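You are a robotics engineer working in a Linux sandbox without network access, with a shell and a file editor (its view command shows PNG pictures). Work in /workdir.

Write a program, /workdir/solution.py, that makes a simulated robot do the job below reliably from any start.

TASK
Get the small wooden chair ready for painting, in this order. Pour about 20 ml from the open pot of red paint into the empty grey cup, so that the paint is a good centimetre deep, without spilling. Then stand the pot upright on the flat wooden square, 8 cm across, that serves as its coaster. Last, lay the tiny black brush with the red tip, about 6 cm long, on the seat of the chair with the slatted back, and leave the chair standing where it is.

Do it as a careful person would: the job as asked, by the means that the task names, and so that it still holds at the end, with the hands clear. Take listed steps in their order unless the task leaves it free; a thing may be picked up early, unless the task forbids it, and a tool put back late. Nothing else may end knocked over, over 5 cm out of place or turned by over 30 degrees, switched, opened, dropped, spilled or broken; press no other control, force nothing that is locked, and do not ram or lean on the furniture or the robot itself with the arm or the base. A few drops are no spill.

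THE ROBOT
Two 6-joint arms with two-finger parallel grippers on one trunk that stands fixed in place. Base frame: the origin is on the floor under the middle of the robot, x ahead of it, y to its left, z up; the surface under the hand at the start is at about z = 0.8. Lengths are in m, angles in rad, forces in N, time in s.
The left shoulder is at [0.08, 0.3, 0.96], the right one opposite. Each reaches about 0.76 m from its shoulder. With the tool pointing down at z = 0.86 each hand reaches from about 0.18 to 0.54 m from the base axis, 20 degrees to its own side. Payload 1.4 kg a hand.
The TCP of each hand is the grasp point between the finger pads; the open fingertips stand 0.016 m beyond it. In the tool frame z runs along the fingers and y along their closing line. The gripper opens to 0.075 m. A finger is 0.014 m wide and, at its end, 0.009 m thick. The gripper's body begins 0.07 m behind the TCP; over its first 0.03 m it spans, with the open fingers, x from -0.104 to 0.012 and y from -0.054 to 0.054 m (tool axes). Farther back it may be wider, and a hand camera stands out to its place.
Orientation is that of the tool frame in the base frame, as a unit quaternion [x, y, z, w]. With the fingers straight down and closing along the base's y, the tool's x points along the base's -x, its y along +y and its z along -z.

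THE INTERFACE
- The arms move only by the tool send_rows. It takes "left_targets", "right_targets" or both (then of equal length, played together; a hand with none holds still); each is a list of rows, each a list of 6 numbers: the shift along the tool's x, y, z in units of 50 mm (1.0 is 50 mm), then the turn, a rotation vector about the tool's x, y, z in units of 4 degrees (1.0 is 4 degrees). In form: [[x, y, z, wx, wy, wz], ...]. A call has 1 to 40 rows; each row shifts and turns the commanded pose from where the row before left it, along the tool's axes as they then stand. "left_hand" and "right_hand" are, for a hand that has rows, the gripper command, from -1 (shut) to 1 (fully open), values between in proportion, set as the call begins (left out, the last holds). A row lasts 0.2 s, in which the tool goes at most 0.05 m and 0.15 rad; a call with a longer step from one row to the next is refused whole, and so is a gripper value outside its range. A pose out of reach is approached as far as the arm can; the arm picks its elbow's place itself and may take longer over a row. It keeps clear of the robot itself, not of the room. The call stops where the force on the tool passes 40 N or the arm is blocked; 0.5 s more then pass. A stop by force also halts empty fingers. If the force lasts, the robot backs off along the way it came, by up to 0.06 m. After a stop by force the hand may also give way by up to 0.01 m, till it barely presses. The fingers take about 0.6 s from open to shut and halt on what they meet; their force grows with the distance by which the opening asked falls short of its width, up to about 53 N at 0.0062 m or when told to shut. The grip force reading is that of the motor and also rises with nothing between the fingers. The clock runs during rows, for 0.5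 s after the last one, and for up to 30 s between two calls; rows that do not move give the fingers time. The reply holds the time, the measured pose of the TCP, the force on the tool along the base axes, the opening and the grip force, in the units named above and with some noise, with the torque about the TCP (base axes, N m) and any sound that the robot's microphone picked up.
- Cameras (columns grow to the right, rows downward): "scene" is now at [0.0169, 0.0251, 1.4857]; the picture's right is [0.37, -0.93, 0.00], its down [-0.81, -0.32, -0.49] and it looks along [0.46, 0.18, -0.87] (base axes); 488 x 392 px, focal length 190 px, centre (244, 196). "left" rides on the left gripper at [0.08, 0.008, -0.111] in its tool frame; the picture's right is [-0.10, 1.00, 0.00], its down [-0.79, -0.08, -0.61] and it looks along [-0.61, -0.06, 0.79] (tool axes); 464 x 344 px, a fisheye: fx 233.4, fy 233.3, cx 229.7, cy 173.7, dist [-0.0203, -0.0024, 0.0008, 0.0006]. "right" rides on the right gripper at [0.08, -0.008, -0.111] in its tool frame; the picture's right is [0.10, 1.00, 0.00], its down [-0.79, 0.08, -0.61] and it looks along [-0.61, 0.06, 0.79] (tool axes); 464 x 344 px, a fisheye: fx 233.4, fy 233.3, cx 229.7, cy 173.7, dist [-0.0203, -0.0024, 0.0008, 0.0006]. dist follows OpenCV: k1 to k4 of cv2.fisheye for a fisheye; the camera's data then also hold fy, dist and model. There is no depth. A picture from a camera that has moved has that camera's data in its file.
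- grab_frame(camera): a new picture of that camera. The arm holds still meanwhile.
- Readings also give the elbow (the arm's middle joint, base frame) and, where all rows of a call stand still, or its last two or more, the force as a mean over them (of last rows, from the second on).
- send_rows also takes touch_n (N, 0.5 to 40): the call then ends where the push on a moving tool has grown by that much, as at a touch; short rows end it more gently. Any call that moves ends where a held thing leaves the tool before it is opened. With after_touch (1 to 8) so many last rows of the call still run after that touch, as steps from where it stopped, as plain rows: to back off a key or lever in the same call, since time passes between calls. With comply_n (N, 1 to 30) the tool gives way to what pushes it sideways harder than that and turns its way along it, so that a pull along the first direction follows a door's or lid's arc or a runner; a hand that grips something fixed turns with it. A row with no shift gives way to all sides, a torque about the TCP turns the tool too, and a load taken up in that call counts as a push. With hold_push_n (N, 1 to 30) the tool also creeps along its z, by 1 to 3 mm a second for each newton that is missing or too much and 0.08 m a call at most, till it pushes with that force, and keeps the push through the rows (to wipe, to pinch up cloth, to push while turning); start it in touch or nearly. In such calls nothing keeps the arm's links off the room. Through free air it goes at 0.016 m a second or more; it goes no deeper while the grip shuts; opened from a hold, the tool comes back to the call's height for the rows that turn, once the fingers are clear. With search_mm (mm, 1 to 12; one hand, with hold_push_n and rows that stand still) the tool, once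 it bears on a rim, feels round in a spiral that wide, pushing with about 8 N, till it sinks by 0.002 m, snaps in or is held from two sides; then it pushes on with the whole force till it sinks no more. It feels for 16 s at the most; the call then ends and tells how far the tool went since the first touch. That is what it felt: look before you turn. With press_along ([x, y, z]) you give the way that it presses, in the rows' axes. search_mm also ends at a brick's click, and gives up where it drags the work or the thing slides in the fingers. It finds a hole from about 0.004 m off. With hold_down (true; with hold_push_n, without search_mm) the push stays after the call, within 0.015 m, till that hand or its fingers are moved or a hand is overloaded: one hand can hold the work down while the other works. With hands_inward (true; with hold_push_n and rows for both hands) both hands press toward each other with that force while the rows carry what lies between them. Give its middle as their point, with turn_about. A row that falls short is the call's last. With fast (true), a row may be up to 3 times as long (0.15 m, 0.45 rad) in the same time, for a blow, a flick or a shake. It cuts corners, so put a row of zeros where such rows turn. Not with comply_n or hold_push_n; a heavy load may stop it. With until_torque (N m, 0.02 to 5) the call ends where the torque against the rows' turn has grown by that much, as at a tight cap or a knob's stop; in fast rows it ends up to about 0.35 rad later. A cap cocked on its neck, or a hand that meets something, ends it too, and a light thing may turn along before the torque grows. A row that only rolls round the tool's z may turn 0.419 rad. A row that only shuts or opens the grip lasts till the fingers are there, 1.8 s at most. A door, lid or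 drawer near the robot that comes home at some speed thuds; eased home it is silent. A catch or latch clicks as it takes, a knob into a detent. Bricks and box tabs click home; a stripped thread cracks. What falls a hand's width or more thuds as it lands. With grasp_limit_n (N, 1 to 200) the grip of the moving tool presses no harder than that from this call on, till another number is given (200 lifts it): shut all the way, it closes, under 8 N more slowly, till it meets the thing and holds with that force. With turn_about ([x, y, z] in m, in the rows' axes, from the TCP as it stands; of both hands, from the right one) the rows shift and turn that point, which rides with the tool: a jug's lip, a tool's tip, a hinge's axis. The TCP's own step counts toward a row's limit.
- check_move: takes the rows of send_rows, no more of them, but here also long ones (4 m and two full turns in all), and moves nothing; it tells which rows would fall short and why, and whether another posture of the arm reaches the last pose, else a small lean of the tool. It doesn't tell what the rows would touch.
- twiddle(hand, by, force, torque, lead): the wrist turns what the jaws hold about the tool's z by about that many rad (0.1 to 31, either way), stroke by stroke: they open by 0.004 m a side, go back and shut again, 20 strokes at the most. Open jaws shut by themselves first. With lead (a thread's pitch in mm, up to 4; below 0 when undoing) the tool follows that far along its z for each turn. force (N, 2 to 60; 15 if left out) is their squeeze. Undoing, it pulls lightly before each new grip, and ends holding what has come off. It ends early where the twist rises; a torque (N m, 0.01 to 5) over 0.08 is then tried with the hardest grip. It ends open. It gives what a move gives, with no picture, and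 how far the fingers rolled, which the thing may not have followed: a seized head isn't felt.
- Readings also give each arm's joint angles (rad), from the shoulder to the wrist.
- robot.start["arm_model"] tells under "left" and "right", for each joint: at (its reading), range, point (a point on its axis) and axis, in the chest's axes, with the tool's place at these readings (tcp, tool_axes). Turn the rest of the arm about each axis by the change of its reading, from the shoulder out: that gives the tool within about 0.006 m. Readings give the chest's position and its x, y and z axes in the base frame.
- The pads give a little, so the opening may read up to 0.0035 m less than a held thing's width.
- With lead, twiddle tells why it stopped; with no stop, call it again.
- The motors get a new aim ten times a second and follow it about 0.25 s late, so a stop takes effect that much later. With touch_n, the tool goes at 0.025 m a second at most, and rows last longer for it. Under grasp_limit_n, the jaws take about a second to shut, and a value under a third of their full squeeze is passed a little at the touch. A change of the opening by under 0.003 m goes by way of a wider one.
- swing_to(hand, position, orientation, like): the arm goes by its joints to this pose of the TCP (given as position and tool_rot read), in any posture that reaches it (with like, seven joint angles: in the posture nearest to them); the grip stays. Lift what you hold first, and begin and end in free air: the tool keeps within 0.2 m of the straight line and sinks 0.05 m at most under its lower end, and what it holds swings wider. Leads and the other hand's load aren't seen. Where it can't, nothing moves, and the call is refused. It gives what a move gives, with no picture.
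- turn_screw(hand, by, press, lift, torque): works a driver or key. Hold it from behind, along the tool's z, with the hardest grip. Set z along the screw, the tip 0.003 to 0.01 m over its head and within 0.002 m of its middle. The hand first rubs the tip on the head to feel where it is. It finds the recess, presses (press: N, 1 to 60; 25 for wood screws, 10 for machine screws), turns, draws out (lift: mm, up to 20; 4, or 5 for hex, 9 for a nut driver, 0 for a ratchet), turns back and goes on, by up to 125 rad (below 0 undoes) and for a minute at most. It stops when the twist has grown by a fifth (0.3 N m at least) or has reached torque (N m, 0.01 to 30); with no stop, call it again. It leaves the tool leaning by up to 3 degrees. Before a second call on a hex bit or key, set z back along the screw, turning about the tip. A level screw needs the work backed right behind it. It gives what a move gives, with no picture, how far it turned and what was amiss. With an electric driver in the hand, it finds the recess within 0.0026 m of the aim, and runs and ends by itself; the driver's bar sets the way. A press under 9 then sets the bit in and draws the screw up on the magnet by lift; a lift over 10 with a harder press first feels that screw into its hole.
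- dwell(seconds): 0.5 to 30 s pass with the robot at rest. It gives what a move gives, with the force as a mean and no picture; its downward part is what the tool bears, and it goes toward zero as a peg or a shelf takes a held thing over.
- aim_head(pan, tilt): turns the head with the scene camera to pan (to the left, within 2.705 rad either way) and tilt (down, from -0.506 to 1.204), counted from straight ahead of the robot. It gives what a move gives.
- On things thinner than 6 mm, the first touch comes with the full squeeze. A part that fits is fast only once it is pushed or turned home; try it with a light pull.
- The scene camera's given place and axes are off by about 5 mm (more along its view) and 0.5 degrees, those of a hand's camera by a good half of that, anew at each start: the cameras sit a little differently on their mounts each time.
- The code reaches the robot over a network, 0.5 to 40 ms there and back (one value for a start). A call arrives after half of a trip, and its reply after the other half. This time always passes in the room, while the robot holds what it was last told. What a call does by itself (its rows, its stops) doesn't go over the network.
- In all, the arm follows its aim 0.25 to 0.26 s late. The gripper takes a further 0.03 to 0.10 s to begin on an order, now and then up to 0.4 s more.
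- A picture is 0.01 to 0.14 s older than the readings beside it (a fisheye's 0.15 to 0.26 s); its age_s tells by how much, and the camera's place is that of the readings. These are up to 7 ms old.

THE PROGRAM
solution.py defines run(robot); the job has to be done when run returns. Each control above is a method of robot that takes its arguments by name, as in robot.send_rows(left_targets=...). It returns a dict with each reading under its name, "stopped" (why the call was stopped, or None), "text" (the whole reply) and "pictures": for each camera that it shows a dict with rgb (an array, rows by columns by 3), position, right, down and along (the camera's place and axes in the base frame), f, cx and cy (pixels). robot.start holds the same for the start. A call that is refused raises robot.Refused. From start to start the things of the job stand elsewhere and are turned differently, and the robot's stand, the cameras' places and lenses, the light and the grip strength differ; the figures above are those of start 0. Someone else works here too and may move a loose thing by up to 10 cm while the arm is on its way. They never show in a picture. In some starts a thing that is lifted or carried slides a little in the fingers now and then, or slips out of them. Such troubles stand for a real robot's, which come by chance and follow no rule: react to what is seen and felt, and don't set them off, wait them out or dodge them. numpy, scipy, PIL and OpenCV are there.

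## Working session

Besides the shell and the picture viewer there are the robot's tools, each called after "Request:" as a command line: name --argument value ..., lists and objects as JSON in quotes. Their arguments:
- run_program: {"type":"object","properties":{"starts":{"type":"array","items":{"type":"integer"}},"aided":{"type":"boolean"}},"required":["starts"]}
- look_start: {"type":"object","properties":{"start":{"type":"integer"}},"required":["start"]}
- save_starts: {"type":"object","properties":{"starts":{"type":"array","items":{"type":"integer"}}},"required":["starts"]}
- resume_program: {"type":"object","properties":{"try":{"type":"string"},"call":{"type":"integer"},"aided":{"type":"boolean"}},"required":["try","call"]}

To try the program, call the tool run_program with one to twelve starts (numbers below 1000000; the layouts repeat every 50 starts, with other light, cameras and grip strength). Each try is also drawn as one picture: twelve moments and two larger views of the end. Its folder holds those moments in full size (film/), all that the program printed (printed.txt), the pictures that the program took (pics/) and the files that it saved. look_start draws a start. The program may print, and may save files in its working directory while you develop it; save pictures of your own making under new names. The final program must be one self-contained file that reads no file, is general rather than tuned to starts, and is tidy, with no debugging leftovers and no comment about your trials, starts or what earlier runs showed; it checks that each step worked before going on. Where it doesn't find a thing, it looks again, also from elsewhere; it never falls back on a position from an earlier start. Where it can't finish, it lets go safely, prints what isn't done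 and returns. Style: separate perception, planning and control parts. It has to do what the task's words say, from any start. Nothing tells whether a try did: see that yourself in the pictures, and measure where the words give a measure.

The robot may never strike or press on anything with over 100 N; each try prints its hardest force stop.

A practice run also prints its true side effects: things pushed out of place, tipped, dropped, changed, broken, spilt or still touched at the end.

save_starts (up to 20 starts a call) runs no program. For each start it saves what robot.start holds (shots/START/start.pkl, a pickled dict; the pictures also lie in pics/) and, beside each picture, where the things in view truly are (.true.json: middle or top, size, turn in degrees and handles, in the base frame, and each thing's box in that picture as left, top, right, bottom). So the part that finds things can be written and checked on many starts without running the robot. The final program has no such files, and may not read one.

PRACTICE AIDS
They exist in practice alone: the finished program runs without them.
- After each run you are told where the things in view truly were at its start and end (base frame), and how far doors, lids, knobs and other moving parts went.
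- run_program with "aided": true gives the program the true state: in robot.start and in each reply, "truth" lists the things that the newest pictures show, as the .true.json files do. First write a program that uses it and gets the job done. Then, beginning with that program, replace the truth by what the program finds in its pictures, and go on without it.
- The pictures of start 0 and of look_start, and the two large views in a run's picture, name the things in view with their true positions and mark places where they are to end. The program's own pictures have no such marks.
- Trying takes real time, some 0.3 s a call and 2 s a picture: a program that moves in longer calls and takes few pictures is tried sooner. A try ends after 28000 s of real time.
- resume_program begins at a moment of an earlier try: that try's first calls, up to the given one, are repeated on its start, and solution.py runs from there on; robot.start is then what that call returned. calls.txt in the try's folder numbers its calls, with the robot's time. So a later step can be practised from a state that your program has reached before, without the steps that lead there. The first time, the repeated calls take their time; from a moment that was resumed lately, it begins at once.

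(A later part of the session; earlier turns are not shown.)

```bash
cd /workdir && cat src/e_task.py
```

```text
# ======================================================================================
# The job: looking, fetching, pouring and putting down, each checked before the next
# ======================================================================================

HEAD_AIMS = ((0.1, 0.62), (0.15, 0.93), (-0.4, 0.7), (0.6, 0.7))
SEARCH_SPOTS = ((0.52, 0.15), (0.38, 0.15), (0.5, -0.15), (0.45, 0.36), (0.62, 0.25), (0.62, 0.0))
SQUEEZE = {POT: 30.0, BRUSH: 20.0}
HELD_OPENING = {POT: (0.040, 0.052), BRUSH: (0.0006, 0.008)}
WANTED_ML, TRIES = 20.0, 6


class Job:
    def __init__(self, robot):
        self.robot = robot
        self.arms = {side: Arm(robot, side) for side in SIDES}
        self.scene = Scene()
        self.planner = Planner(self.scene)
        self.aim = None
        self.most_tilt = 0.0

    # ---- looking ---------------------------------------------------------------------

    def head_picture(self, aim):
        if aim != self.aim:
            self.robot.aim_head(pan=aim[0], tilt=aim[1])
            self.aim = aim
        screens = sum((arm_obstacle(arm.side, arm.joints, arm.opening, arm.load)
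                       for arm in self.arms.values()), NO_BALLS)
        return Picture(self.robot.grab_frame(camera="scene")["pictures"]["scene"], screens)

    def hand_picture(self, arm):
        hand = hand_balls(arm.opening)
        screens = Balls(arm.pose.points(hand[:, :3]), hand[:, 3] + 0.002)
        return Picture(self.robot.grab_frame(camera=arm.side)["pictures"][arm.side], screens)

    def views(self):
        """Ever more searching looks at the table: each a picture and whether it is the head's."""
        for aim in HEAD_AIMS[:1] + HEAD_AIMS:
            picture = self.head_picture(aim)
            yield picture, True
            self.withdraw()
        for spot in SEARCH_SPOTS:
            rating, tool, side = max(((*self.planner.vantage(side, spot), side) for side in SIDES),
                                     key=lambda option: option[0])
            if rating > 0.2:
                self.travel(self.arms[side], tool)
                picture = self.hand_picture(self.arms[side])
                self.withdraw()
                yield picture, False

    def survey(self, *needed):
        """Brings the scene up to date, looking again and from elsewhere for the needed things."""
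        for number, (picture, from_head) in enumerate(self.views()):
            if number < 2:
                self.scene.follow(picture)
            known = list(self.scene.poses) + [arm.grip.thing for arm in self.arms.values() if arm.grip]
            self.scene.seek(picture, [thing for thing in THINGS if thing not in known], from_head)
            if number < 2 and all(arm.parked for arm in self.arms.values()):
                self.scene.map_ground(picture)
            note("scene", self.scene.poses)
            missing = [thing.name for thing in (*needed, CHAIR) if thing not in known + list(self.scene.poses)]
            if not missing:
                return
        raise Trouble(f"the {missing[0]} is nowhere to be seen")

    def sight(self, arm, thing, expected, reach, picture, turns=(0.0,)):
        """The thing's pose as this arm's readings would have it, or None if it is not there."""
        shift = expected.pos - self.scene.poses[thing].pos
        others = {other: pose.shifted(shift) for other, pose in self.scene.poses.items()
                  if other is not thing and pose.pos[2] > self.scene.poses[thing].pos[2] - 0.004}
        if arm.grip:
            others[arm.grip.thing] = arm.pose @ arm.grip.hold
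        sighting = track(picture.behind(body_balls(others)), thing, expected, reach, FROM_HAND, turns)
        note("sight", thing, expected, sighting, arm)
        return sighting and sighting.pose

    def recognise(self, arm, thing, picture):
        """The first close look at a thing: it must be the right one, and stand as was planned for."""
        planned = self.scene.poses[thing]
        turns = {BRUSH: [0, -12, 12, 180], CHAIR: [0, -12, 12, 90, 180, 270]}.get(thing, [0])
        seen = self.sight(arm, thing, planned, 0.036, picture, rad(turns))
        if seen is None or norm(seen.pos - planned.pos) > 0.042:
            return None
        if thing is CUP and not has_colours(picture, CUP, seen.pos, self.scene.tests[CUP]):
            return None
        if abs(wrap(seen.yaw - planned.yaw)) > rad(25):
            self.scene.poses[thing] = Pose(planned.pos, yawed(seen.yaw))
            self.scene.usual_scores[thing] = 0.0
            raise Trouble(f"the {thing.name} is turned otherwise than it seemed")
        return seen

    def check_hold(self, arm, picture=None):
        """Measures how the thing lies in the fingers now."""
        grip = arm.grip
        low, high = HELD_OPENING[grip.thing]
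        sighting = track(picture or self.hand_picture(arm), grip.thing, arm.pose @ grip.hold, 0.012, IN_HAND[grip.thing])
        note("hold", grip.thing, arm.pose @ grip.hold, sighting, arm)
        if sighting:
            grip.hold = arm.pose.inverse() @ sighting.pose
        if not low < arm.opening < high or (grip.thing is BRUSH and not sighting):
            arm.grip = None
            raise Trouble(f"the {grip.thing.name} is not in the hand")

    # ---- moving ----------------------------------------------------------------------

    def travel(self, arm, goal):
        """Takes the hand to a pose in free air, with as much room as can be had."""
        upright = arm.grip and arm.grip.thing is POT
        space = CarrySpace(arm.side, arm.grip.hold) if upright else JointSpace(arm.side)
        checker = self.planner.checker(arm.side, arm.opening, arm.load)
        checker.obstacles += [arm_obstacle(other.side, other.joints, other.opening)
                              for other in self.arms.values() if other is not arm]
        for margin in (0.04, 0.022, 0.008):
            path = plan_path(space, checker, arm.pose, goal, margin)
            if path is not None:
                return arm.follow(path, CARRY if arm.grip else BRISK)
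        raise Trouble(f"there is no free way for the {arm.side} arm")

    def withdraw(self):
        """Leaves what the hands hold at a bare place and parks both arms."""
        for arm in self.arms.values():
            if arm.grip:
                self.put_down(arm, self.planner.setting_aside(arm.grip, arm.pose))
            if not arm.parked:
                height = arm.pose.pos[2] + 0.06 if CHAIR in self.scene.poses else 1.03
                arm.follow(plan_rise(arm.side, arm.pose, min(height, 1.03)))
                self.travel(arm, parked_pose(arm.side))

    def home_in(self, arm, landmark, goal, standoffs, lean=3.5):
        """Nears a tool pose that was planned beside a thing, looking at each standoff.
        Returns the correction: from the planned poses to those in this arm's readings."""
        planned = seen = self.scene.poses[landmark]
        for distance in standoffs:
            above = standoff(arm.side, seen @ planned.inverse() @ goal, distance, lean * max(distance, 0.03))
            if distance == standoffs[0]:
                self.travel(arm, above)
            else:
                arm.line(above, CARRY if distance >= NEAR else GENTLE)
            picture = self.hand_picture(arm)
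            if arm.grip:
                self.check_hold(arm, picture)
            if distance == standoffs[0]:
                seen = self.recognise(arm, landmark, picture)
            else:
                seen = self.sight(arm, landmark, seen, 0.012, picture)
            if seen is None:
                self.scene.doubt(landmark)
                raise Trouble(f"the {landmark.name} is not where it was expected")
        return seen @ planned.inverse()

    def back_off(self, arm, distance):
        arm.line(standoff(arm.side, arm.pose, distance, 3.5 * distance), CARRY)

    # ---- handling --------------------------------------------------------------------

    def pick(self, grip):
        arm, thing = self.arms[grip.side], grip.thing
        arm.set_opening(OPENINGS[thing])
        goal = grip.tool(self.planner.picking(grip)[1])
        goal = self.home_in(arm, thing, goal, (FAR, NEAR, 0.014)) @ goal
        pose, goal = goal @ grip.hold, standoff(arm.side, goal, 0.0, rad(8))
        if thing is BRUSH:
            arm.line(goal.shifted(0.006 * UP), GENTLE, 0.0015)
            if not arm.lower_until_touch(goal, 0.016):
                raise Trouble("the fingers did not meet the table")
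            arm.ease(0.0)
        else:
            arm.line(goal, GENTLE, 0.002)
        arm.squeeze(SQUEEZE[thing])
        hold = arm.pose.inverse() @ pose if thing is POT else grip.hold
        arm.grip = replace(grip, hold=Pose(hold.pos * [1, 0, 1], grip.hold.rot), liking=1.0)
        del self.scene.poses[thing]
        arm.line(arm.pose.shifted(0.012 * UP), GENTLE)
        self.back_off(arm, 0.04)
        self.check_hold(arm)

    def put_down(self, arm, pose, support=None):
        """Sets the held thing down by feel; returns its pose as seen from the support."""
        grip = arm.grip
        if support:
            correction, doubt = self.home_in(arm, support, grip.tool(pose), (FAR, NEAR, 0.02)), 0.007
        else:
            self.travel(arm, standoff(arm.side, grip.tool(pose), 0.07, 0.25))
            correction, doubt = Pose(np.zeros(3)), 0.024
        goal = standoff(arm.side, grip.tool(correction @ pose), 0.0, rad(8))
        arm.line(goal.shifted(doubt * UP), GENTLE, 0.0015)
        if not arm.lower_until_touch(goal, doubt + 0.012):
            raise Trouble(f"the {grip.thing.name} met nothing to rest on")
        note("touch", (arm.pose.pos - goal.pos) * 1000)
        left_at = arm.pose @ grip.hold
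        arm.ease(0.001)
        note("eased", (arm.pose.pos - goal.pos) * 1000)
        arm.let_go(min(OPENINGS[grip.thing], arm.opening + 0.014 if grip.thing is BRUSH else 1.0))
        self.scene.poses[grip.thing] = Pose(pose.pos, yawed(pose.yaw))
        self.back_off(arm, NEAR)
        expected = Pose(left_at.pos, correction.rot @ yawed(pose.yaw))
        seen = self.sight(arm, grip.thing, expected, 0.016, self.hand_picture(arm))
        self.back_off(arm, FAR - NEAR)
        if seen is None:
            self.scene.doubt(grip.thing)
            raise Trouble(f"the {grip.thing.name} is not where it was put down")
        return (correction @ self.scene.poses[support]).inverse() @ seen if support else seen

    def fetch(self, thing, use, needed):
        """Gets the thing into a hand in a grip that suits its use; returns that arm."""
        for _ in range(3):
            self.survey(thing, needed)
            held = next((arm.grip for arm in self.arms.values() if arm.grip), None)
            grip, stopover = self.planner.fetching(thing, use, held)
            if grip is None:
                for doubtful in [needed] if held else [needed, thing]:
                    self.scene.doubt(doubtful)
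                raise Trouble(f"there is no way to bring the {thing.name} to the {needed.name}")
            note("fetch", grip, stopover)
            arm = self.arms[grip.side]
            if not held:
                self.pick(grip)
            if stopover is None:
                return arm
            self.put_down(arm, stopover)
            self.withdraw()
        raise Trouble(f"no grip on the {thing.name} suits its use")

    def tip(self, arm, cup, azimuth, goal):
        """Tips the pot over the cup, in stages between which both are sighted anew."""
        tilt = angle_between((arm.pose @ arm.grip.hold).axis(2), cup.axis(2))
        while True:
            stage = min(goal, max(tilt + rad(6), rad(35)))
            tilts = np.linspace(tilt, stage, 12)[1:]
            arm.follow(inverse(arm.side, arm.grip.tool(pouring_pose(cup, azimuth, tilts))),
                       TIPPING if stage > rad(38) else GENTLE)
            picture = self.hand_picture(arm)
            self.check_hold(arm, picture)
            cup = self.sight(arm, CUP, cup, 0.01, picture) or cup
            tilt = angle_between((arm.pose @ arm.grip.hold).axis(2), cup.axis(2))
            self.most_tilt = max(self.most_tilt, tilt)
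            note("tilt", np.degrees([stage, tilt]))
            if stage == goal:
                return cup

    def gauge(self, arm, cup):
        """Millilitres in the cup: from the paint's depth or, where that is hidden, from the tilt."""
        if self.most_tilt < FIRST_DROP_TILT:
            return 0.0
        reckoned = pot_capacity(FIRST_DROP_TILT) - pot_capacity(self.most_tilt)
        picture = self.hand_picture(arm)
        cup = self.sight(arm, CUP, cup, 0.008, picture)
        depth = cup and paint_depth(picture.behind(body_balls({POT: arm.pose @ arm.grip.hold})), cup)
        note("depth", np.degrees(self.most_tilt), reckoned, depth and millilitres(depth))
        return reckoned if depth is None else millilitres(depth)

    # ---- the three steps -------------------------------------------------------------

    def pour(self):
        arm = self.fetch(POT, self.planner.pouring, CUP)
        _, (azimuth, rest) = self.planner.pouring(arm.grip)
        cup = self.scene.poses[CUP]
        cup = self.home_in(arm, CUP, arm.grip.tool(pouring_pose(cup, azimuth, rest)), (FAR, NEAR), 0.0) @ cup
        arm.line(arm.grip.tool(pouring_pose(cup, azimuth, rest)), GENTLE)
        self.scene.tests[CUP] = used_cup_colours
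        for _ in range(4):
            amount = self.gauge(arm, cup)
            if amount > WANTED_ML - 1.5 or self.most_tilt > FULLEST_TILT:
                break
            more = WANTED_ML - amount if self.most_tilt > FIRST_DROP_TILT else 0.65 * WANTED_ML
            goal = tilt_for_more(max(self.most_tilt, FIRST_DROP_TILT), more)
            cup = self.tip(arm, cup, azimuth, min(goal, FULLEST_TILT + rad(3)))
            arm.wait(5.0)
            cup = self.tip(arm, cup, azimuth, rest)
            arm.wait(4.0)
        arm.wait(20.0)
        arm.line(standoff(arm.side, arm.pose, NEAR, 0.0), GENTLE)

    def stand_pot(self):
        arm = self.fetch(POT, self.planner.standing_on_coaster, COASTER)
        seen = self.put_down(arm, self.planner.standing_on_coaster(arm.grip)[1], COASTER)
        note("on coaster", seen.pos * 1000, np.degrees(seen.tilt))
        if np.abs(seen.pos[:2]).max() > 0.012:
            raise Trouble("the pot stands over the coaster's edge")

    def lay_brush(self):
        arm = self.fetch(BRUSH, self.planner.laying_on_seat, CHAIR)
        seen = self.put_down(arm, self.planner.laying_on_seat(arm.grip)[1], CHAIR)
        note("on seat", seen.pos * 1000, np.degrees(seen.yaw))
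        if np.abs(seen.pos[:2]).max() > 0.022:
            raise Trouble("the brush lies at the seat's edge")

    def recover(self):
        """Backs away from whatever went wrong."""
        for arm in self.arms.values():
            if arm.grip and arm.opening < HELD_OPENING[arm.grip.thing][0]:
                arm.grip = None
            if not arm.parked:
                with contextlib.suppress(Trouble):
                    self.back_off(arm, NEAR)

    def carry_out(self, step):
        """Tries a step till it has worked or the tries are used up."""
        for _ in range(TRIES):
            try:
                if not any(arm.grip for arm in self.arms.values()):
                    self.withdraw()
                step()
                return True
            except Trouble as trouble:
                print(f"Trying again: {trouble}.")
                self.recover()
        return False


def run(robot):
    job = Job(robot)
    steps = [(job.pour, "pouring the paint"), (job.stand_pot, "standing the pot on its coaster"),
             (job.lay_brush, "laying the brush on the chair")]
    while steps and job.carry_out(steps[0][0]):
        print(f"Done: {steps.pop(0)[1]}.")
    job.carry_out(job.withdraw)
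    if steps:
        print("Not done: " + "; ".join(name for _, name in steps) + ".")
```

```bash
cd /workdir && cat src/b1_outlines.py
```

```text
# ======================================================================================
# Perception: outline models of the things, sought in and fitted to the pictures
# ======================================================================================

# Colour contrasts, as weights on red, green and blue after dividing by the table's colour.
DARK = -np.ones(3) / 3
RED = np.array([1.0, -1.0, 0.0])
WARM = np.array([1.0, 0.0, -1.0])


def table_points(step, x=(0.26, 0.80), y=(-0.42, 0.54)):
    return vector(*grid(np.arange(*x, step), np.arange(*y, step)), TABLE_Z)


class Picture:
    """A camera picture with its geometry; `screens` are balls that may hide things."""

    def __init__(self, shot, screens=NO_BALLS):
        axes = np.array([shot["right"], shot["down"], shot["along"]]).T
        self.camera = Pose(np.array(shot["position"]), Rotation.from_matrix(axes).as_matrix())
        self.focal = np.array([shot["f"], shot.get("fy", shot["f"])])
        self.centre = np.array([shot["cx"], shot["cy"]])
        self.lens = shot.get("dist")
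        self.screens = screens
        self.colours = shot["rgb"].astype(np.float32)
        table = table_points(0.015)
        samples = self.sample(self.project(table[self.shows(table)]))
        bright = samples[samples.min(axis=1) >= np.median(samples.min(axis=1))]
        self.colours /= np.median(bright, axis=0)

    def project(self, points):
        local = (points - self.camera.pos) @ self.camera.rot
        if self.lens is None:
            flat = local[..., :2] / np.maximum(local[..., 2:], 1e-3)
        else:
            angle = np.arctan2(norm(local[..., :2]), local[..., 2])
            bent = angle * np.polyval([*self.lens[::-1], 1.0], angle ** 2)
            flat = unit(local[..., :2]) * bent[..., None]
        return self.centre + self.focal * flat

    def pixel_size(self, point):
        return norm(point - self.camera.pos) / self.focal[0]

    def sample(self, pixels, image=None):
        image = self.colours if image is None else image
        count = pixels.size // 2
        padded = np.resize(pixels.astype(np.float32), (count // 1024 + 1, 1024, 2))
        values = cv2.remap(image, padded, None, cv2.INTER_LINEAR, borderMode=cv2.BORDER_REPLICATE)
        return values.reshape((-1,) + image.shape[2:])[:count].reshape(
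            pixels.shape[:-1] + image.shape[2:])

    def shows(self, points):
        """Which points lie inside the picture with no screen in front of them."""
        pixels = self.project(points)
        seen = ((pixels > 2) & (pixels < np.array(self.colours.shape[1::-1]) - 3)).all(axis=-1)
        seen &= self.lens is None or norm(pixels - self.centre) < 0.98 * self.focal[0]
        return seen & ~self.screens.hide(points, self.camera.pos)

    def behind(self, screens):
        """The same picture with further screens."""
        picture = copy.copy(self)
        picture.screens = self.screens + screens
        return picture


def edge(points, inward, contrast, eye, reverse=-1.0):
    """Outline samples: the point, the way across the edge, the contrast that rises that way,
    and how much the reverse contrast counts (-1: against the edge, 1: just as well)."""
    across = unit(np.cross(np.gradient(points, axis=0), points - eye))
    across *= np.sign(dot(across, inward))[:, None]
    return np.hstack([points, across, np.tile([*contrast, reverse], (len(points), 1))])


def arc(radius, height, middle, half_span, count=16):
    return radius * heading(middle + np.linspace(-half_span, half_span, count)) + height * UP


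def grazing_angle(radius, height, flare, eye):
    """How far round from the eye's side a round wall, widening upward by `flare`, is seen."""
    return np.arccos(np.clip((radius + flare * (eye[2] - height)) / norm(eye[:2]), -1.0, 1.0))


def pot_outline(eye):
    """The red label, the red neck ring and the far side of the rim."""
    facing, half = azimuth_of(eye), grazing_angle(POT_RADIUS, 0.0, 0.0, eye)
    parts = [edge(arc(POT_RADIUS, POT_LABEL[0], facing, 0.8 * half), UP, 4 * RED, eye),
             edge(arc(POT_RADIUS, POT_LABEL[1], facing, 0.8 * half), -UP, 4 * RED, eye),
             edge(arc(POT_NECK[0], POT_NECK[1], facing, 0.8 * half), UP, 4 * RED, eye)]
    rim = arc(POT_NECK[0], POT_HEIGHT, facing + np.pi, np.pi - half, 20)
    parts.append(edge(rim, POT_HEIGHT * UP - rim, 4 * RED + 2 * DARK, eye))
    if norm(eye) < 0.4:
        rim = arc(POT_MOUTH, POT_HEIGHT - 0.0005, facing + np.pi, 1.2, 16)
        parts.append(edge(rim, rim - POT_HEIGHT * UP, 8 * RED, eye))
    for outward in heading(facing + np.array([-half, half])):
        side = POT_RADIUS * outward + np.linspace(0.007, 0.024, 10)[:, None] * UP
        parts.append(edge(side, -outward, 4 * RED, eye))
    return parts


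def cup_outline(eye):
    """The dark opening behind the near lip, the lip's outer edge round the far side and,
    seen from the side, the tapering wall and its foot."""
    flare = (CUP_WALL[1] - CUP_WALL[0]) / CUP_HEIGHT
    facing, half = azimuth_of(eye), grazing_angle(CUP_WALL[0], 0.0, flare, eye)
    parts = []
    for quarter in range(4):
        lip = arc(CUP_RADIUS - CUP_LIP, CUP_HEIGHT - CUP_LIP, facing + quarter * np.pi / 2, 0.73, 16)
        parts.append(edge(lip, -lip * [1, 1, 0], 8 * DARK, eye))
        parts[-1][:, :3] += parts[-1][:, 3:6] * (-CUP_LIP if quarter and norm(eye) < 0.4 else CUP_LIP)
    if norm(eye) > 0.4:
        return [parts[0], np.vstack(parts[1:])]
    if half > 1.0:
        heights = np.linspace(0.004, 0.036, 20)[:, None]
        wall = [edge((CUP_WALL[0] + flare * heights) * outward + heights * UP, -outward, 8 * DARK, eye, 0.8)
                for outward in heading(facing + np.array([-half, half]))]
        wall.append(edge(arc(CUP_WALL[0], 0.0005, facing, 0.8 * half, 14), UP, 8 * DARK, eye, 0.8))
        parts.append(np.vstack(wall))
    return parts


def coaster_outline(eye):
    """The four sides of the top face."""
    corners = vector([1, -1, -1, 1], [1, 1, -1, -1], 1) * (COASTER_HALF + (COASTER_HEIGHT,))
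    share = np.linspace(0.08, 0.92, 14)[:, None]
    return [edge(a + share * (b - a), -(a + b) * [1, 1, 0], 9 * WARM, eye)
            for a, b in zip(corners, np.roll(corners, 1, axis=0))]


def brush_outline(eye):
    """Both sides and both ends of the black handle, and the red tip, which points along x."""
    ahead, middle = np.array([1.0, 0.0, 0.0]), BRUSH_RADIUS * UP
    aside = BRUSH_RADIUS * unit(np.cross(ahead, eye))
    handle = np.linspace(BRUSH_HANDLE[0] + 0.002, BRUSH_HANDLE[1] - 0.002, 12)[:, None] * ahead
    tip = np.linspace(BRUSH_HANDLE[1] + 0.003, BRUSH_HALF - 0.007, 4)[:, None] * ahead
    span = np.linspace(-0.4, 0.4, 4)[:, None] * aside
    parts = [edge(middle + handle + s * aside, -s * aside, 4 * DARK, eye) for s in (-1, 1)]
    parts.append(np.vstack([edge(middle + tip + 1.2 * s * aside, -s * aside, 6 * RED, eye)
                            for s in (-1, 1)]))
    parts.append(np.vstack([edge(middle + BRUSH_HANDLE[0] * ahead + span, ahead, 4 * DARK, eye),
                            edge(middle + BRUSH_HANDLE[1] * ahead + span, ahead, 6 * RED, eye)]))
    return parts


def beam(start, end, half_x, half_y):
    start, end = np.array(start), np.array(end)
    return Block(Pose((start + end) / 2, align(UP, unit(end - start))),
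                 (half_x, half_y, norm(end - start) / 2))


def chair_timbers():
    """The seat, the legs and the back, each as a list of blocks; the chair faces along x."""
    def rake(y, z):
        return np.interp(z, [SEAT_HEIGHT, CHAIR_HEIGHT], CHAIR_BACK), y, z

    seat = [beam((0, 0, SEAT_HEIGHT - 0.007), (0, 0, SEAT_HEIGHT), *SEAT_HALF)]
    legs = [beam((x, y, 0), (x, y, SEAT_HEIGHT), 0.005, 0.005)
            for x in (0.029, CHAIR_BACK[0]) for y in (-0.0295, 0.0295)]
    back = [beam(rake(y, SEAT_HEIGHT), rake(y, CHAIR_HEIGHT), 0.0045, 0.0055) for y in (-0.0295, 0.0295)]
    back += [beam(rake(0, z - 0.007), rake(0, z + 0.007), 0.0015, 0.0295) for z in (0.108, 0.133, 0.156)]
    return seat, legs, back


def chair_outline(eye):
    """The silhouette of the seat, of the legs and of the back."""
    groups = chair_timbers()
    blocks = sum(groups, [])
    parts = []
    for group in groups:
        samples = np.vstack([edge(line, block.pose.pos - line, 7 * WARM + 1.5 * DARK, eye)
                             for block in group for line in block.ridges(0.006)])
        beside = samples[:, :3] - 0.004 * norm(eye) * samples[:, 3:6]
        parts.append(samples[~np.any([block.hide(beside, eye) for block in blocks], axis=0)])
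    return parts


def pot_colours(spots):
    return (spots @ RED).max(axis=-1) > 0.15


def cup_colours(spots):
    """Grey all over, unlike the lids with their coloured dabs, and shaded inside."""
    vivid = np.ptp(spots, axis=-1) / (spots.max(axis=-1) + 0.25)
    return (vivid.max(axis=-1) < 0.2) & (np.median(vivid, axis=-1) < 0.11) & used_cup_colours(spots)


def used_cup_colours(spots):
    light = -spots @ DARK
    tinted = (spots @ RED).min(axis=-1) < -0.08
    darkest, lighter = np.percentile(light, [0, 85], axis=-1)
    return ~tinted & (darkest < 0.38) & (lighter > 0.27)


def coaster_colours(spots):
    """Pale wood, more yellow than the chair's."""
    warm, red = np.median(spots @ WARM, axis=-1), np.median(spots @ RED, axis=-1)
    return ((spots @ WARM).min(axis=-1) > 0.02) & (red < 0.75 * warm) & (red < 0.2)


def brush_colours(spots):
    """A dark middle with bare table round it."""
    around = spots[..., 1:, :]
    darker = spots[..., 0, :] @ DARK - np.percentile(around @ DARK, 30, axis=-1) > 0.1
    return darker & (np.percentile(np.abs(around @ RED), 50, axis=-1) < 0.035)


def chair_colours(spots):
    red = np.median(spots @ RED, axis=-1)
    return (red > 0.04) & (red < 0.25)


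def patch(half, height):
    return vector(*grid([0.0, -half, half], [0.0, -half, half]), height)


def disc(radius, height, count=40):
    index = np.arange(count)
    return radius * np.sqrt(index / count)[:, None] * heading(2.4 * index) + height * UP


def balls(centres, radius):
    return np.column_stack([centres, np.full(len(centres), radius)])


@dataclass(eq=False)
class Thing:
    """A kind of thing; its frame stands under its middle, on what it rests on.

    `outline` gives its edges as seen from an eye in that frame, `yaws` are the turns worth
    trying, `colours` tests the colours at `spots`, and `body` is a set of balls that fills it.
    """
    name: str
    outline: callable
    yaws: np.ndarray
    least_score: float
    colours: callable
    spots: np.ndarray
    body: np.ndarray

    @property
    def middle(self):
        return self.spots[0]


POT = Thing("pot", pot_outline, rad([0]), 0.3, pot_colours, patch(0.012, 0.025),
            balls(vector(0.0, 0.0, [0.017, 0.030]), 0.026))
CUP = Thing("cup", cup_outline, rad([0]), 0.4, cup_colours, disc(0.022, CUP_HEIGHT),
            balls(vector(0.0, 0.0, [0.018, 0.034]), 0.029))
COASTER = Thing("coaster", coaster_outline, rad(np.arange(0, 90, 10)), 0.35, coaster_colours,
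                patch(0.018, COASTER_HEIGHT), balls(patch(0.024, 0.0), 0.018))
BRUSH = Thing("brush", brush_outline, rad(np.arange(0, 360, 10)), 0.47, brush_colours,
              patch(0.014, BRUSH_RADIUS),
              balls(vector(np.linspace(-0.025, 0.025, 5), 0.0, BRUSH_RADIUS), 0.005))
CHAIR = Thing("chair", chair_outline, rad(np.arange(0, 360, 12)), 0.33, chair_colours,
              patch(0.018, SEAT_HEIGHT),
              balls(np.vstack([patch(0.027, z)[[4, 5, 7, 8]] for z in (0.012, 0.037, 0.062)]
                              + [vector(-0.041, *grid([-0.022, 0.022], [0.09, 0.122, 0.155]))]), 0.022))
THINGS = (POT, CUP, COASTER, BRUSH, CHAIR)
```

```bash
cd /workdir && cat src/b2_fit.py src/b3_scene.py
```

```text
@dataclass
class Sighting:
    pose: Pose
    score: float
    visible: float

    @property
    def merit(self):
        return self.score * min(self.visible + 0.3, 1.0)


def edge_response(picture, pixels, steps, samples):
    rise = dot(picture.sample(pixels + steps) - picture.sample(pixels - steps), samples[:, 6:9])
    return np.where(rise > 0, rise, -rise * samples[:, 9])


def in_picture(picture, pose, samples):
    """Pixels of the outline samples, and the unit steps across the edges there."""
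    pixels = picture.project(pose.points(samples[:, :3]))
    beside = picture.project(pose.points(samples[:, :3] + 0.0005 * samples[:, 3:6]))
    return pixels, unit(beside - pixels)


def numbered(parts):
    return np.vstack(parts), np.repeat(np.arange(len(parts)), [len(part) for part in parts])


def visible_outline(picture, thing, pose):
    """The outline's samples that the picture shows, their parts' numbers, and their share."""
    samples, numbers = numbered(thing.outline(pose.inverse().point(picture.camera.pos)))
    seen = picture.shows(pose.points(samples[:, :3]))
    return samples[seen], numbers[seen], seen.mean()


def outline_score(responses, numbers):
    """From 0 to 1; high only where every part of the outline lies on a matching edge."""
    means = [np.tanh(responses[..., numbers == n]).mean(axis=-1) for n in np.unique(numbers)]
    return np.exp(np.mean(np.log(np.maximum(means, 0.0) + 0.1), axis=0)) - 0.1


def judge(picture, thing, pose):
    samples, numbers, share = visible_outline(picture, thing, pose)
    if share < 0.2:
        return Sighting(pose, 0.0, share)
    pixels, normals = in_picture(picture, pose, samples)
    responses = edge_response(picture, pixels, 1.2 * normals, samples)
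    return Sighting(pose, outline_score(responses, numbers), share)


def fit(picture, thing, pose, spread, prior=None, reaches=(5, 4, 3, 2, 2, 2)):
    """Pulls the outline onto the nearest matching edges. `spread` tells how far the pose
    may differ from the prior: along the thing's x, y and z, and in turns about them."""
    prior = prior or pose
    axes = np.kron(np.eye(2), prior.rot)
    stiffness = 1 / np.square(spread)
    if len(thing.yaws) == 1:
        stiffness[5] = 1e8
    for reach in reaches:
        samples, _, share = visible_outline(picture, thing, pose)
        if share < 0.2:
            break
        pixels, normals = in_picture(picture, pose, samples)
        offsets = np.arange(-reach, reach + 0.1, 0.25)
        probes = pixels + offsets[:, None, None] * normals
        responses = edge_response(picture, probes, normals, samples)
        best = np.argmax(responses * np.exp(-0.5 * (offsets[:, None] / reach) ** 2), axis=0)
        near = np.abs(offsets[:, None] - offsets[best]) <= 1.0
        mass = near * np.maximum(responses, 1e-3) ** 4
        found = (mass * offsets[:, None]).sum(axis=0) / mass.sum(axis=0)
        trust = 0.25 * np.tanh(np.maximum(responses[best, np.arange(len(best))], 0.0))

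        pivot = pose.point(thing.middle)
        nudges = 1e-4 * axes.T
        nudged = Pose(pivot + nudges[:, :3], turn(nudges[:, 3:])) @ pose.shifted(-pivot)
        slopes = dot(picture.project(nudged.points(samples[:, :3])) - pixels, normals).T / 1e-4
        drift = np.append(pivot - prior.point(thing.middle), turn_vector(pose.rot @ prior.rot.T)) @ axes
        step = np.zeros(6)
        for _ in range(4):
            weights = trust / (1 + ((found - slopes @ step) / (0.3 * reach)) ** 2)
            step = np.linalg.solve(slopes.T @ (weights[:, None] * slopes) + np.diag(stiffness),
                                   slopes.T @ (weights * found) - stiffness * drift)
        step = axes @ step
        pose = Pose(pivot + step[:3], turn(step[3:])) @ pose.shifted(-pivot)
    return judge(picture, thing, pose)


def search(picture, thing, places, rotations, spread, count, apart):
    """Tries the outline at all places in all rotations and fits the best few, best first."""
    eye, middle = picture.camera.pos, np.median(places, axis=0)
    width = np.clip(0.002 / picture.pixel_size(middle), 1.2, 3.0)
    bearings = wrap(azimuth_of(eye - places) - azimuth_of(eye - middle))
    facing = yawed(bearings * (np.ptp(places, axis=0).max() > 0.15))
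    scores = np.zeros((len(rotations), len(places)))
    for index, rot in enumerate(rotations):
        parts = [part[::len(part) // 25 + 1] for part in thing.outline(rot.T @ (eye - middle))]
        samples, numbers = numbered(parts)
        pixels, normals = in_picture(picture, Pose(places, facing @ rot), samples)
        scores[index] = outline_score(edge_response(picture, pixels, width * normals, samples), numbers)
    sightings = []
    while scores.max() > 0 and len(sightings) < count:
        index, best = np.unravel_index(np.argmax(scores), scores.shape)
        sightings.append(fit(picture, thing, Pose(places[best], facing[best] @ rotations[index]),
                             spread, reaches=(1.5 * width + 0.2,) * 3 + (2, 2)))
        turned = norm(turn_vector(rotations @ rotations[index].T))
        scores[norm(places - places[best]) + 0.02 * turned[:, None] < apart] = 0.0
    return sorted(sightings, key=lambda sighting: -sighting.merit)


def track(picture, thing, expected, reach, spread, turns=(0.0,)):
    """The best sighting within `reach` of where the thing is expected, or None."""
    frame = align(UP, unit(picture.camera.pos - expected.point(thing.middle)))
    offsets = vector(*grid(*[np.arange(-reach, reach + 0.001, 0.002)] * 2), 0.0)
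    places = expected.pos + offsets[norm(offsets) < reach + 0.001] @ frame.T
    found = search(picture, thing, places, yawed(np.array(turns)) @ expected.rot, spread, 6, 0.0035)
    found = [fit(picture, thing, s.pose, spread, expected, reaches=(3, 2, 2)) for s in found]
    best = max(found, default=None, key=lambda sighting: sighting.merit * np.exp(
        -(angle_between(sighting.pose.axis(2), expected.axis(2)) / 0.3) ** 2))
    return best if best and best.score > thing.least_score else None


def has_colours(picture, thing, places, test):
    return test(picture.sample(picture.project(places[..., None, :] + thing.spots)))


def candidates(picture, thing, spread, test):
    """Sightings of the thing anywhere on the table, among the places whose colours pass the test."""
    places = table_points(0.004)
    places = places[picture.shows(places + thing.middle)]
    places = places[has_colours(picture, thing, places, test)]
    found = search(picture, thing, places, yawed(thing.yaws), spread, 8, 0.015) if len(places) else []
    near = vector([0, -1, 1, 0, 0], [0, 0, 0, -1, 1], 0) * 0.002
    return [s for s in found if has_colours(picture, thing, s.pose.pos + near, test).any()]


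def body_balls(poses, without=(), margin=0.0):
    return sum((Balls(pose.points(thing.body[:, :3]), thing.body[:, 3] + margin)
                for thing, pose in poses.items() if thing not in without), NO_BALLS)


def assign(eye, options, settled):
    """The best sighting for as many things as can have one, with no thing inside or behind another."""
    def apart(one, other):
        middle, body = one[1].point(one[0].middle), body_balls(dict([other]))
        return body.distance(middle) > 0 and (other[0] is BRUSH or not body.hide(middle, eye))

    def worth(choice):
        chosen = [(thing, s) for thing, s in zip(options, choice) if s]
        placed = [(thing, s.pose) for thing, s in chosen]
        pairs = itertools.chain(itertools.permutations(placed, 2), itertools.product(placed, settled))
        return sum(s.merit for _, s in chosen) if all(apart(*pair) for pair in pairs) else -1.0

    best = max(itertools.product(*[found[:4] + [None] for found in options.values()]), key=worth)
    return {thing: s for thing, s in zip(options, best) if s}


class Ground:
    """The table as the head camera shows it: where it is bare, and what else may stand on it.
    Whatever is neither bare table nor a known thing counts as up to 0.1 m high."""

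    STEP = 0.01

    def __init__(self, picture, known):
        light = (-picture.colours @ DARK).astype(np.float32)
        bare = (np.abs(picture.colours @ RED) < 0.05) & (np.abs(picture.colours @ WARM) < 0.08)
        bare &= (light > 0.45) & (ndimage.morphological_gradient(light, size=3) < 0.16)
        bare = ndimage.binary_opening(bare, iterations=2).astype(np.float32)

        cells = table_points(self.STEP)
        cells = cells.reshape(len(np.unique(cells[:, 0])), -1, 3)
        voxels = cells[:, :, None] + np.arange(11)[:, None] * self.STEP * UP
        on_bare = picture.sample(picture.project(voxels), bare) > 0.5
        shown = picture.shows(voxels)
        free = on_bare[..., 0] & shown[..., 0]
        patches = ndimage.label(free)[0]
        free = patches == np.argmax(np.bincount(patches[free]))

        eye = picture.camera.pos
        solid = np.logical_and.accumulate(~on_bare & shown & ~known.hide(2 * voxels - eye, eye), axis=2)
        beyond_front_edge = np.logical_or.accumulate(free, axis=0)
        standing = ndimage.binary_opening(solid[..., 1] & beyond_front_edge, np.ones((2, 2)))
        solid = np.pad(solid & standing[..., None], [(0, 0), (0, 0), (0, 20)])
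        self.cells = cells
        self.bare_radius = self.STEP * ndimage.distance_transform_edt(np.pad(free, 1))[1:-1, 1:-1]
        self.field = self.STEP * ndimage.distance_transform_edt(~solid)

    def distance(self, points):
        index = np.moveaxis((points - self.cells[0, 0]) / self.STEP, -1, 0)
        return ndimage.map_coordinates(self.field, index, order=1, mode="nearest")

    def bare_places(self, radius):
        return self.cells[::3, ::3][self.bare_radius[::3, ::3] >= radius]


def inner_radius(depth):
    """The radius of the cup's inside at a depth of paint."""
    return CUP_FLOOR[0] + (CUP_MOUTH - CUP_FLOOR[0]) * depth / (CUP_HEIGHT - CUP_FLOOR[1])


def millilitres(depth):
    low, high = inner_radius(0.0), inner_radius(depth)
    return 1e6 * np.pi * depth * (low ** 2 + low * high + high ** 2) / 3


def paint_depth(picture, cup):
    """How deep the paint in the cup is, from its line on the far wall; None where that is hidden."""
    eye = cup.inverse().point(picture.camera.pos)
    depths = np.arange(-0.003, 0.030, 0.0005)[:, None, None]
    wall = inner_radius(depths) * arc(1.0, 0.0, azimuth_of(eye) + np.pi, 1.1, 25)
    wall = wall + (CUP_FLOOR[1] + depths) * UP
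    at_mouth = wall + (eye - wall) * (CUP_HEIGHT - wall[..., 2:]) / (eye[2] - wall[..., 2:])
    seen = (norm(at_mouth[..., :2]) < CUP_MOUTH - 0.001) & picture.shows(cup.points(wall))
    colours = picture.sample(picture.project(cup.points(wall)))
    redness = colours @ RED / (colours[..., 0] + 0.1)
    fall, usable = redness[:-6] - redness[6:], seen[:-6] & seen[6:]
    steps = np.array([np.median(f[u]) if u.sum() >= 6 else np.nan for f, u in zip(fall, usable)])
    if not np.any(steps > 0.15):
        return 0.0 if np.isfinite(steps[:12]).any() and np.median(redness[:18][seen[:18]]) < 0.2 else None
    weights = np.nan_to_num(steps - 0.75 * np.nanmax(steps)).clip(0.0)
    weights[np.abs(np.arange(len(steps)) - np.nanargmax(steps)) > 5] = 0.0
    return float(weights @ depths[3:-3].ravel() / weights.sum())


# How far a fit may move a pose: along x, y and z, and in turns about them.
ON_TABLE = np.array([0.05, 0.05, 1e-5, 1e-4, 1e-4, 1.0])
FROM_HAND = np.array([0.03, 0.03, 0.012, 0.06, 0.06, 0.5])
IN_HAND = {POT: np.array([0.005, 0.003, 0.005, 0.04, 0.1, 0.1]),
           BRUSH: np.array([0.008, 0.003, 0.0002, 0.001, 0.03, 0.03])}


class Scene:
    """Where the things stand that are in no hand, and what else is on the table."""

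    def __init__(self):
        self.poses = {}
        self.usual_scores = dict.fromkeys(THINGS, 0.0)
        self.tests = {thing: thing.colours for thing in THINGS}
        self.doubted = []
        self.ground = None

    def doubt(self, thing):
        """Forgets a thing that a closer look did not find, and trusts that place less."""
        self.doubted.append((thing, self.poses.pop(thing)))

    def follow(self, picture):
        """Forgets the things that the picture shows to have left their places."""
        for thing, pose in list(self.poses.items()):
            view = picture.behind(body_balls(self.poses, without=[thing]))
            sighting = fit(view, thing, pose, ON_TABLE, reaches=(3, 2, 2))
            if sighting.visible < 0.7 or not self.usual_scores[thing]:
                continue
            if sighting.score > 0.6 * self.usual_scores[thing]:
                self.poses[thing] = sighting.pose
            else:
                del self.poses[thing]

    def credit(self, thing, pose):
        """How likely a place is: things for the job are within reach, and not where they were missed."""
        doubts = sum(thing is other and norm(place.pos - pose.pos) < 0.02 for other, place in self.doubted)
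        distance = min(norm((pose.pos - shoulder_axis(side))[:2]) for side in SIDES)
        return 0.6 ** doubts * np.interp(distance, [0.66, 0.78], [1.0, 0.6])

    def seek(self, picture, things, from_head):
        """Looks all over the table for the things."""
        options = {}
        for thing in things:
            found = candidates(picture, thing, ON_TABLE if from_head else FROM_HAND, self.tests[thing])
            found = [replace(s, score=s.score * self.credit(thing, s.pose)) for s in found]
            options[thing] = sorted((s for s in found if s.merit > thing.least_score), key=lambda s: -s.merit)
        for thing, sighting in assign(picture.camera.pos, options, list(self.poses.items())).items():
            self.poses[thing] = on_table(*sighting.pose.pos[:2], sighting.pose.yaw)
            self.usual_scores[thing] = sighting.score if from_head else 0.0

    def map_ground(self, picture):
        self.ground = Ground(picture, body_balls(self.poses, margin=0.012))
```

```bash
cd /workdir && cat dev/logwrap.py dev/view.py dev/sum.py dev/ed.py dev/q1.py; ls dev runs; ls runs/010_start13
```

```text
# ---- development only: logging wrapper ----
import pickle as _pickle, time as _time
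_NAMES={'pot':'pot of red paint','cup':'paint mixing cup','coaster':'seat blank','brush':'stubby brush','chair':'small wooden chair'}
class _Logged:
    def __init__(s, robot):
        s._r=robot; s.start=robot.start; s.Refused=robot.Refused; s.log=[('start',None,robot.start)]; s.notes=[]; s.lines=[]
    def __getattr__(s, name):
        f=getattr(s._r,name)
        def call(**k):
            r=f(**k); s.log.append((name,k,r)); return r
        return call
def _plain(x):
    if isinstance(x,Pose): return ('pose',x.pos,x.rot)
    if isinstance(x,Thing): return x.name
    if isinstance(x,Sighting): return ('sighting',_plain(x.pose),x.score,x.visible)
    if isinstance(x,Arm): return ('arm',x.side,_plain(x.pose),x.opening,x.grip and _plain(x.grip))
    if isinstance(x,Grip): return ('grip',x.side,x.thing.name,_plain(x.hold))
    if isinstance(x,dict): return {_plain(k):_plain(v) for k,v in x.items()}
    return x
def note(kind,*a):
    i=len(LOG.log)-1; LOG.notes.append((i,kind,[_plain(x) for x in a]))
    if kind=='moved': return
    f=lambda v,d=1: np.array2string(np.round(np.asarray(v,float),d),separator=',',suppress_small=True).replace(' ','')
    if kind in('sight','hold'):
        t,e,s,arm=a
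        txt=f'{t.name} '+('NONE' if s is None else f'{s.score:.2f} vis {s.visible:.2f} d{f((s.pose.point(t.middle)-e.point(t.middle))*1000)} r{f(np.degrees(turn_vector(s.pose.rot@e.rot.T)))}')+f' w{arm.opening*1000:.1f}'
    elif kind=='fetch':
        g,st=a; t=g.hold.inverse(); txt=f"{g.thing.name} {g.side} pitch {np.degrees(np.pi-t.tilt):.0f} lean {np.degrees(np.arcsin(t.rot[2,1])):.0f} stop {None if st is None else f(st.pos,2)}"
    elif kind=='scene': txt=' '.join(f'{t.name}{f([*p.pos[:2]*1000,np.degrees(p.yaw)],0)}' for t,p in a[0].items())
    else: txt=' '.join(x if isinstance(x,str) else 'None' if x is None else f(x,4 if np.abs(x).max()<.1 else 1) for x in a)
    LOG.lines.append(f'[{i}] {kind} {txt}')
_run=run
_print=print
def run(robot):
    global print
    lr=_Logged(robot); globals()['LOG']=lr
    def print(*a,**k):
        lr.lines.append(f'[{len(lr.log)-1}] '+' '.join(map(str,a)))
        if not str(a[0]).startswith('Done'): _print(f'[{len(lr.log)-1}]',*a,**k)
    t0=_time.process_time()
    try: _run(lr)
    finally:
        _pickle.dump(lr.log,open('log.pkl','wb')); _pickle.dump(lr.notes,open('notes.pkl','wb')); open('notes.txt','w').write('\n'.join(lr.lines)+f'\ncpu {_time.process_time()-t0:.0f}\n')
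from dev.lib import *
def unplain(x):
    if isinstance(x,tuple) and x[0]=='pose': return Pose(x[1],x[2])
    return x
class Run:
    def __init__(s,name):
        s.name=name; s.L=logpics(name); s.N=pickle.load(open(f'runs/{name}/notes.pkl','rb'))
    def shot(s,i): return pic(s.L,i)
    def sights(s,i=None,thing=None,kinds=('sight','hold')):
        for j,k,a in s.N:
            if k in kinds and (i is None or j==i) and (thing is None or a[0]==thing):
                yield j,MODELS[a[0]],unplain(a[1]),(a[2] and unplain(a[2][1])),a
    def truth(s,i,name):
        for n,k,r in s.L[i::-1]:
            for t in r.get('truth',[]):
                if t['name']==NAMES[name]: return t
    def tile(s,i,r=70,out=320,marks=True,centre=None):
        S=list(s.sights(i)); sh=s.shot(i)
        if not S: return crop(sh['rgb'],230,150,r*1.5,out)[::-1,::-1].copy()
        items=[(m,p or e) for _,m,e,p,_ in S[::-1]]
        c=np.mean([p.point(m.middle) for m,p in items],0) if centre is None else centre
        return overlay(sh,items if marks else [],c,r,out)[::-1,::-1].copy()
if __name__=='__main__':
    R=Run(sys.argv[1]); idx=[int(x) for x in sys.argv[2].split(',')]; r=int(sys.argv[3]) if len(sys.argv)>3 else 70
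    sheet([R.tile(abs(i),r,marks=i>0) for i in idx],4,'pics/a.png',labels=idx)
from dev.view import *
import re
def summary(name):
    R=Run(name); T=open(f'runs/{name}/notes.txt').read().split('\n')
    keep=[l for l in T if re.search(r'NONE|fetch|touch|eased|depth|on coaster|on seat|Trying|Not done|cpu',l)]
    print('==',name,' | '.join(re.sub(r' +',' ',l).replace('fetch ','').replace('pitch ','p').replace('lean ','l').replace(' stop None','') for l in keep))
if __name__=='__main__':
    for d in sorted(glob.glob(f'runs/{sys.argv[1]}*'),key=lambda x:int(x.split('start')[1])): summary(d[5:])
def sub(path, old, new, count=1):
    path='/workdir/src/'+path
    s=open(path).read(); assert old in s, (path, old); open(path,'w').write(s.replace(old,new,count))
def between(path, start, end, new):
    path='/workdir/src/'+path
    s=open(path).read(); a=s.index(start); b=s.index(end,a+1) if end else len(s); open(path,'w').write(s[:a]+new+s[b:])
from dev.lib import *
from dev.data import D
def scene_of(s):
    T=dict(truth(s)); 
    if s in D: T.update(D[s]['truth'])
    sc=Scene()
    for t in THINGS:
        p=tpose(T,t.name)
        if p is not None: sc.poses[t]=p
    class G:
        def distance(self,p): return np.ones(p.shape[:-1])
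        def bare_places(self,r): return table_points(.03,(.33,.6),(-.35,.45))
    sc.ground=G(); return sc
def desc(g):
    t=g.hold.inverse(); return f"{g.side[0]}{np.degrees(np.pi-t.tilt):.0f}"+(f"/l{np.degrees(np.arcsin(t.rot[2,1])):.0f}" if g.thing is BRUSH else '')
def chain(P,thing,use,held=None):
    out=''
    for _ in range(3):
        try: g,stop=P.fetching(thing,use,held)
        except Trouble: return out+' IMPOSSIBLE',None
        if not held: out+=f' pick {desc(g)} {P.picking(g)[0]:.2f}'; P.scene.poses.pop(thing)
        if stop is None: return out+f' use {use(g)[0]:.2f}',g
        out+=f' stop({stop.pos[0]:.2f},{stop.pos[1]:.2f})'; P.scene.poses[thing]=stop; held=None
    return out+' LOOP',None
if __name__=='__main__':
  for s in range(20):
    sc=scene_of(s); P=Planner(sc); t0=time.time(); line=f'{s}:'; g=None
    if POT in sc.poses and CUP in sc.poses:
        o,g=chain(P,POT,P.pouring); line+=o
        if g: line+=' az,rest %.0f %.0f'%tuple(np.degrees(P.pouring(g)[1]))
    if g and COASTER in sc.poses:
        o,g=chain(P,POT,P.standing_on_coaster,g); line+=' |'+o; sc.poses[POT]=sc.poses[COASTER].shifted(.009*UP)
    if BRUSH in sc.poses and CHAIR in sc.poses:
        o,g=chain(P,BRUSH,P.laying_on_seat); line+=' ||'+o
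    print(line,f'{time.time()-t0:.0f}s',flush=True)
dev:
a1.py
al.py
al2.py
base.py
build.sh
cal.py
cal2.py
collect.py
data.pkl
data.py
e1.py
e2.py
e3.py
ed.py
f1.py
fit_brush.pkl
fit_chair.pkl
fit_coaster.pkl
fit_cup.pkl
fit_pot.pkl
g1.py
heads.pkl
heads.py
k1.py
k2.py
k3.py
k4.py
lead.py
lib.py
logwrap.py
p1.py
p2.py
q1.py
sum.py
tools.py
v1.py
view.py

runs:
002_start0
003_start13
004_start13
005_start13
006_start0
006_start1
007_start1
007_start10
007_start2
007_start3
007_start4
007_start5
007_start6
007_start7
007_start8
007_start9
008_start11
009_start12
009_start13
009_start16
009_start18
009_start19
010_start12
010_start13
010_start16
010_start18
010_start19
calls.txt
film
film.png
log.pkl
notes.pkl
notes.txt
pics
printed.txt
solution.py
```

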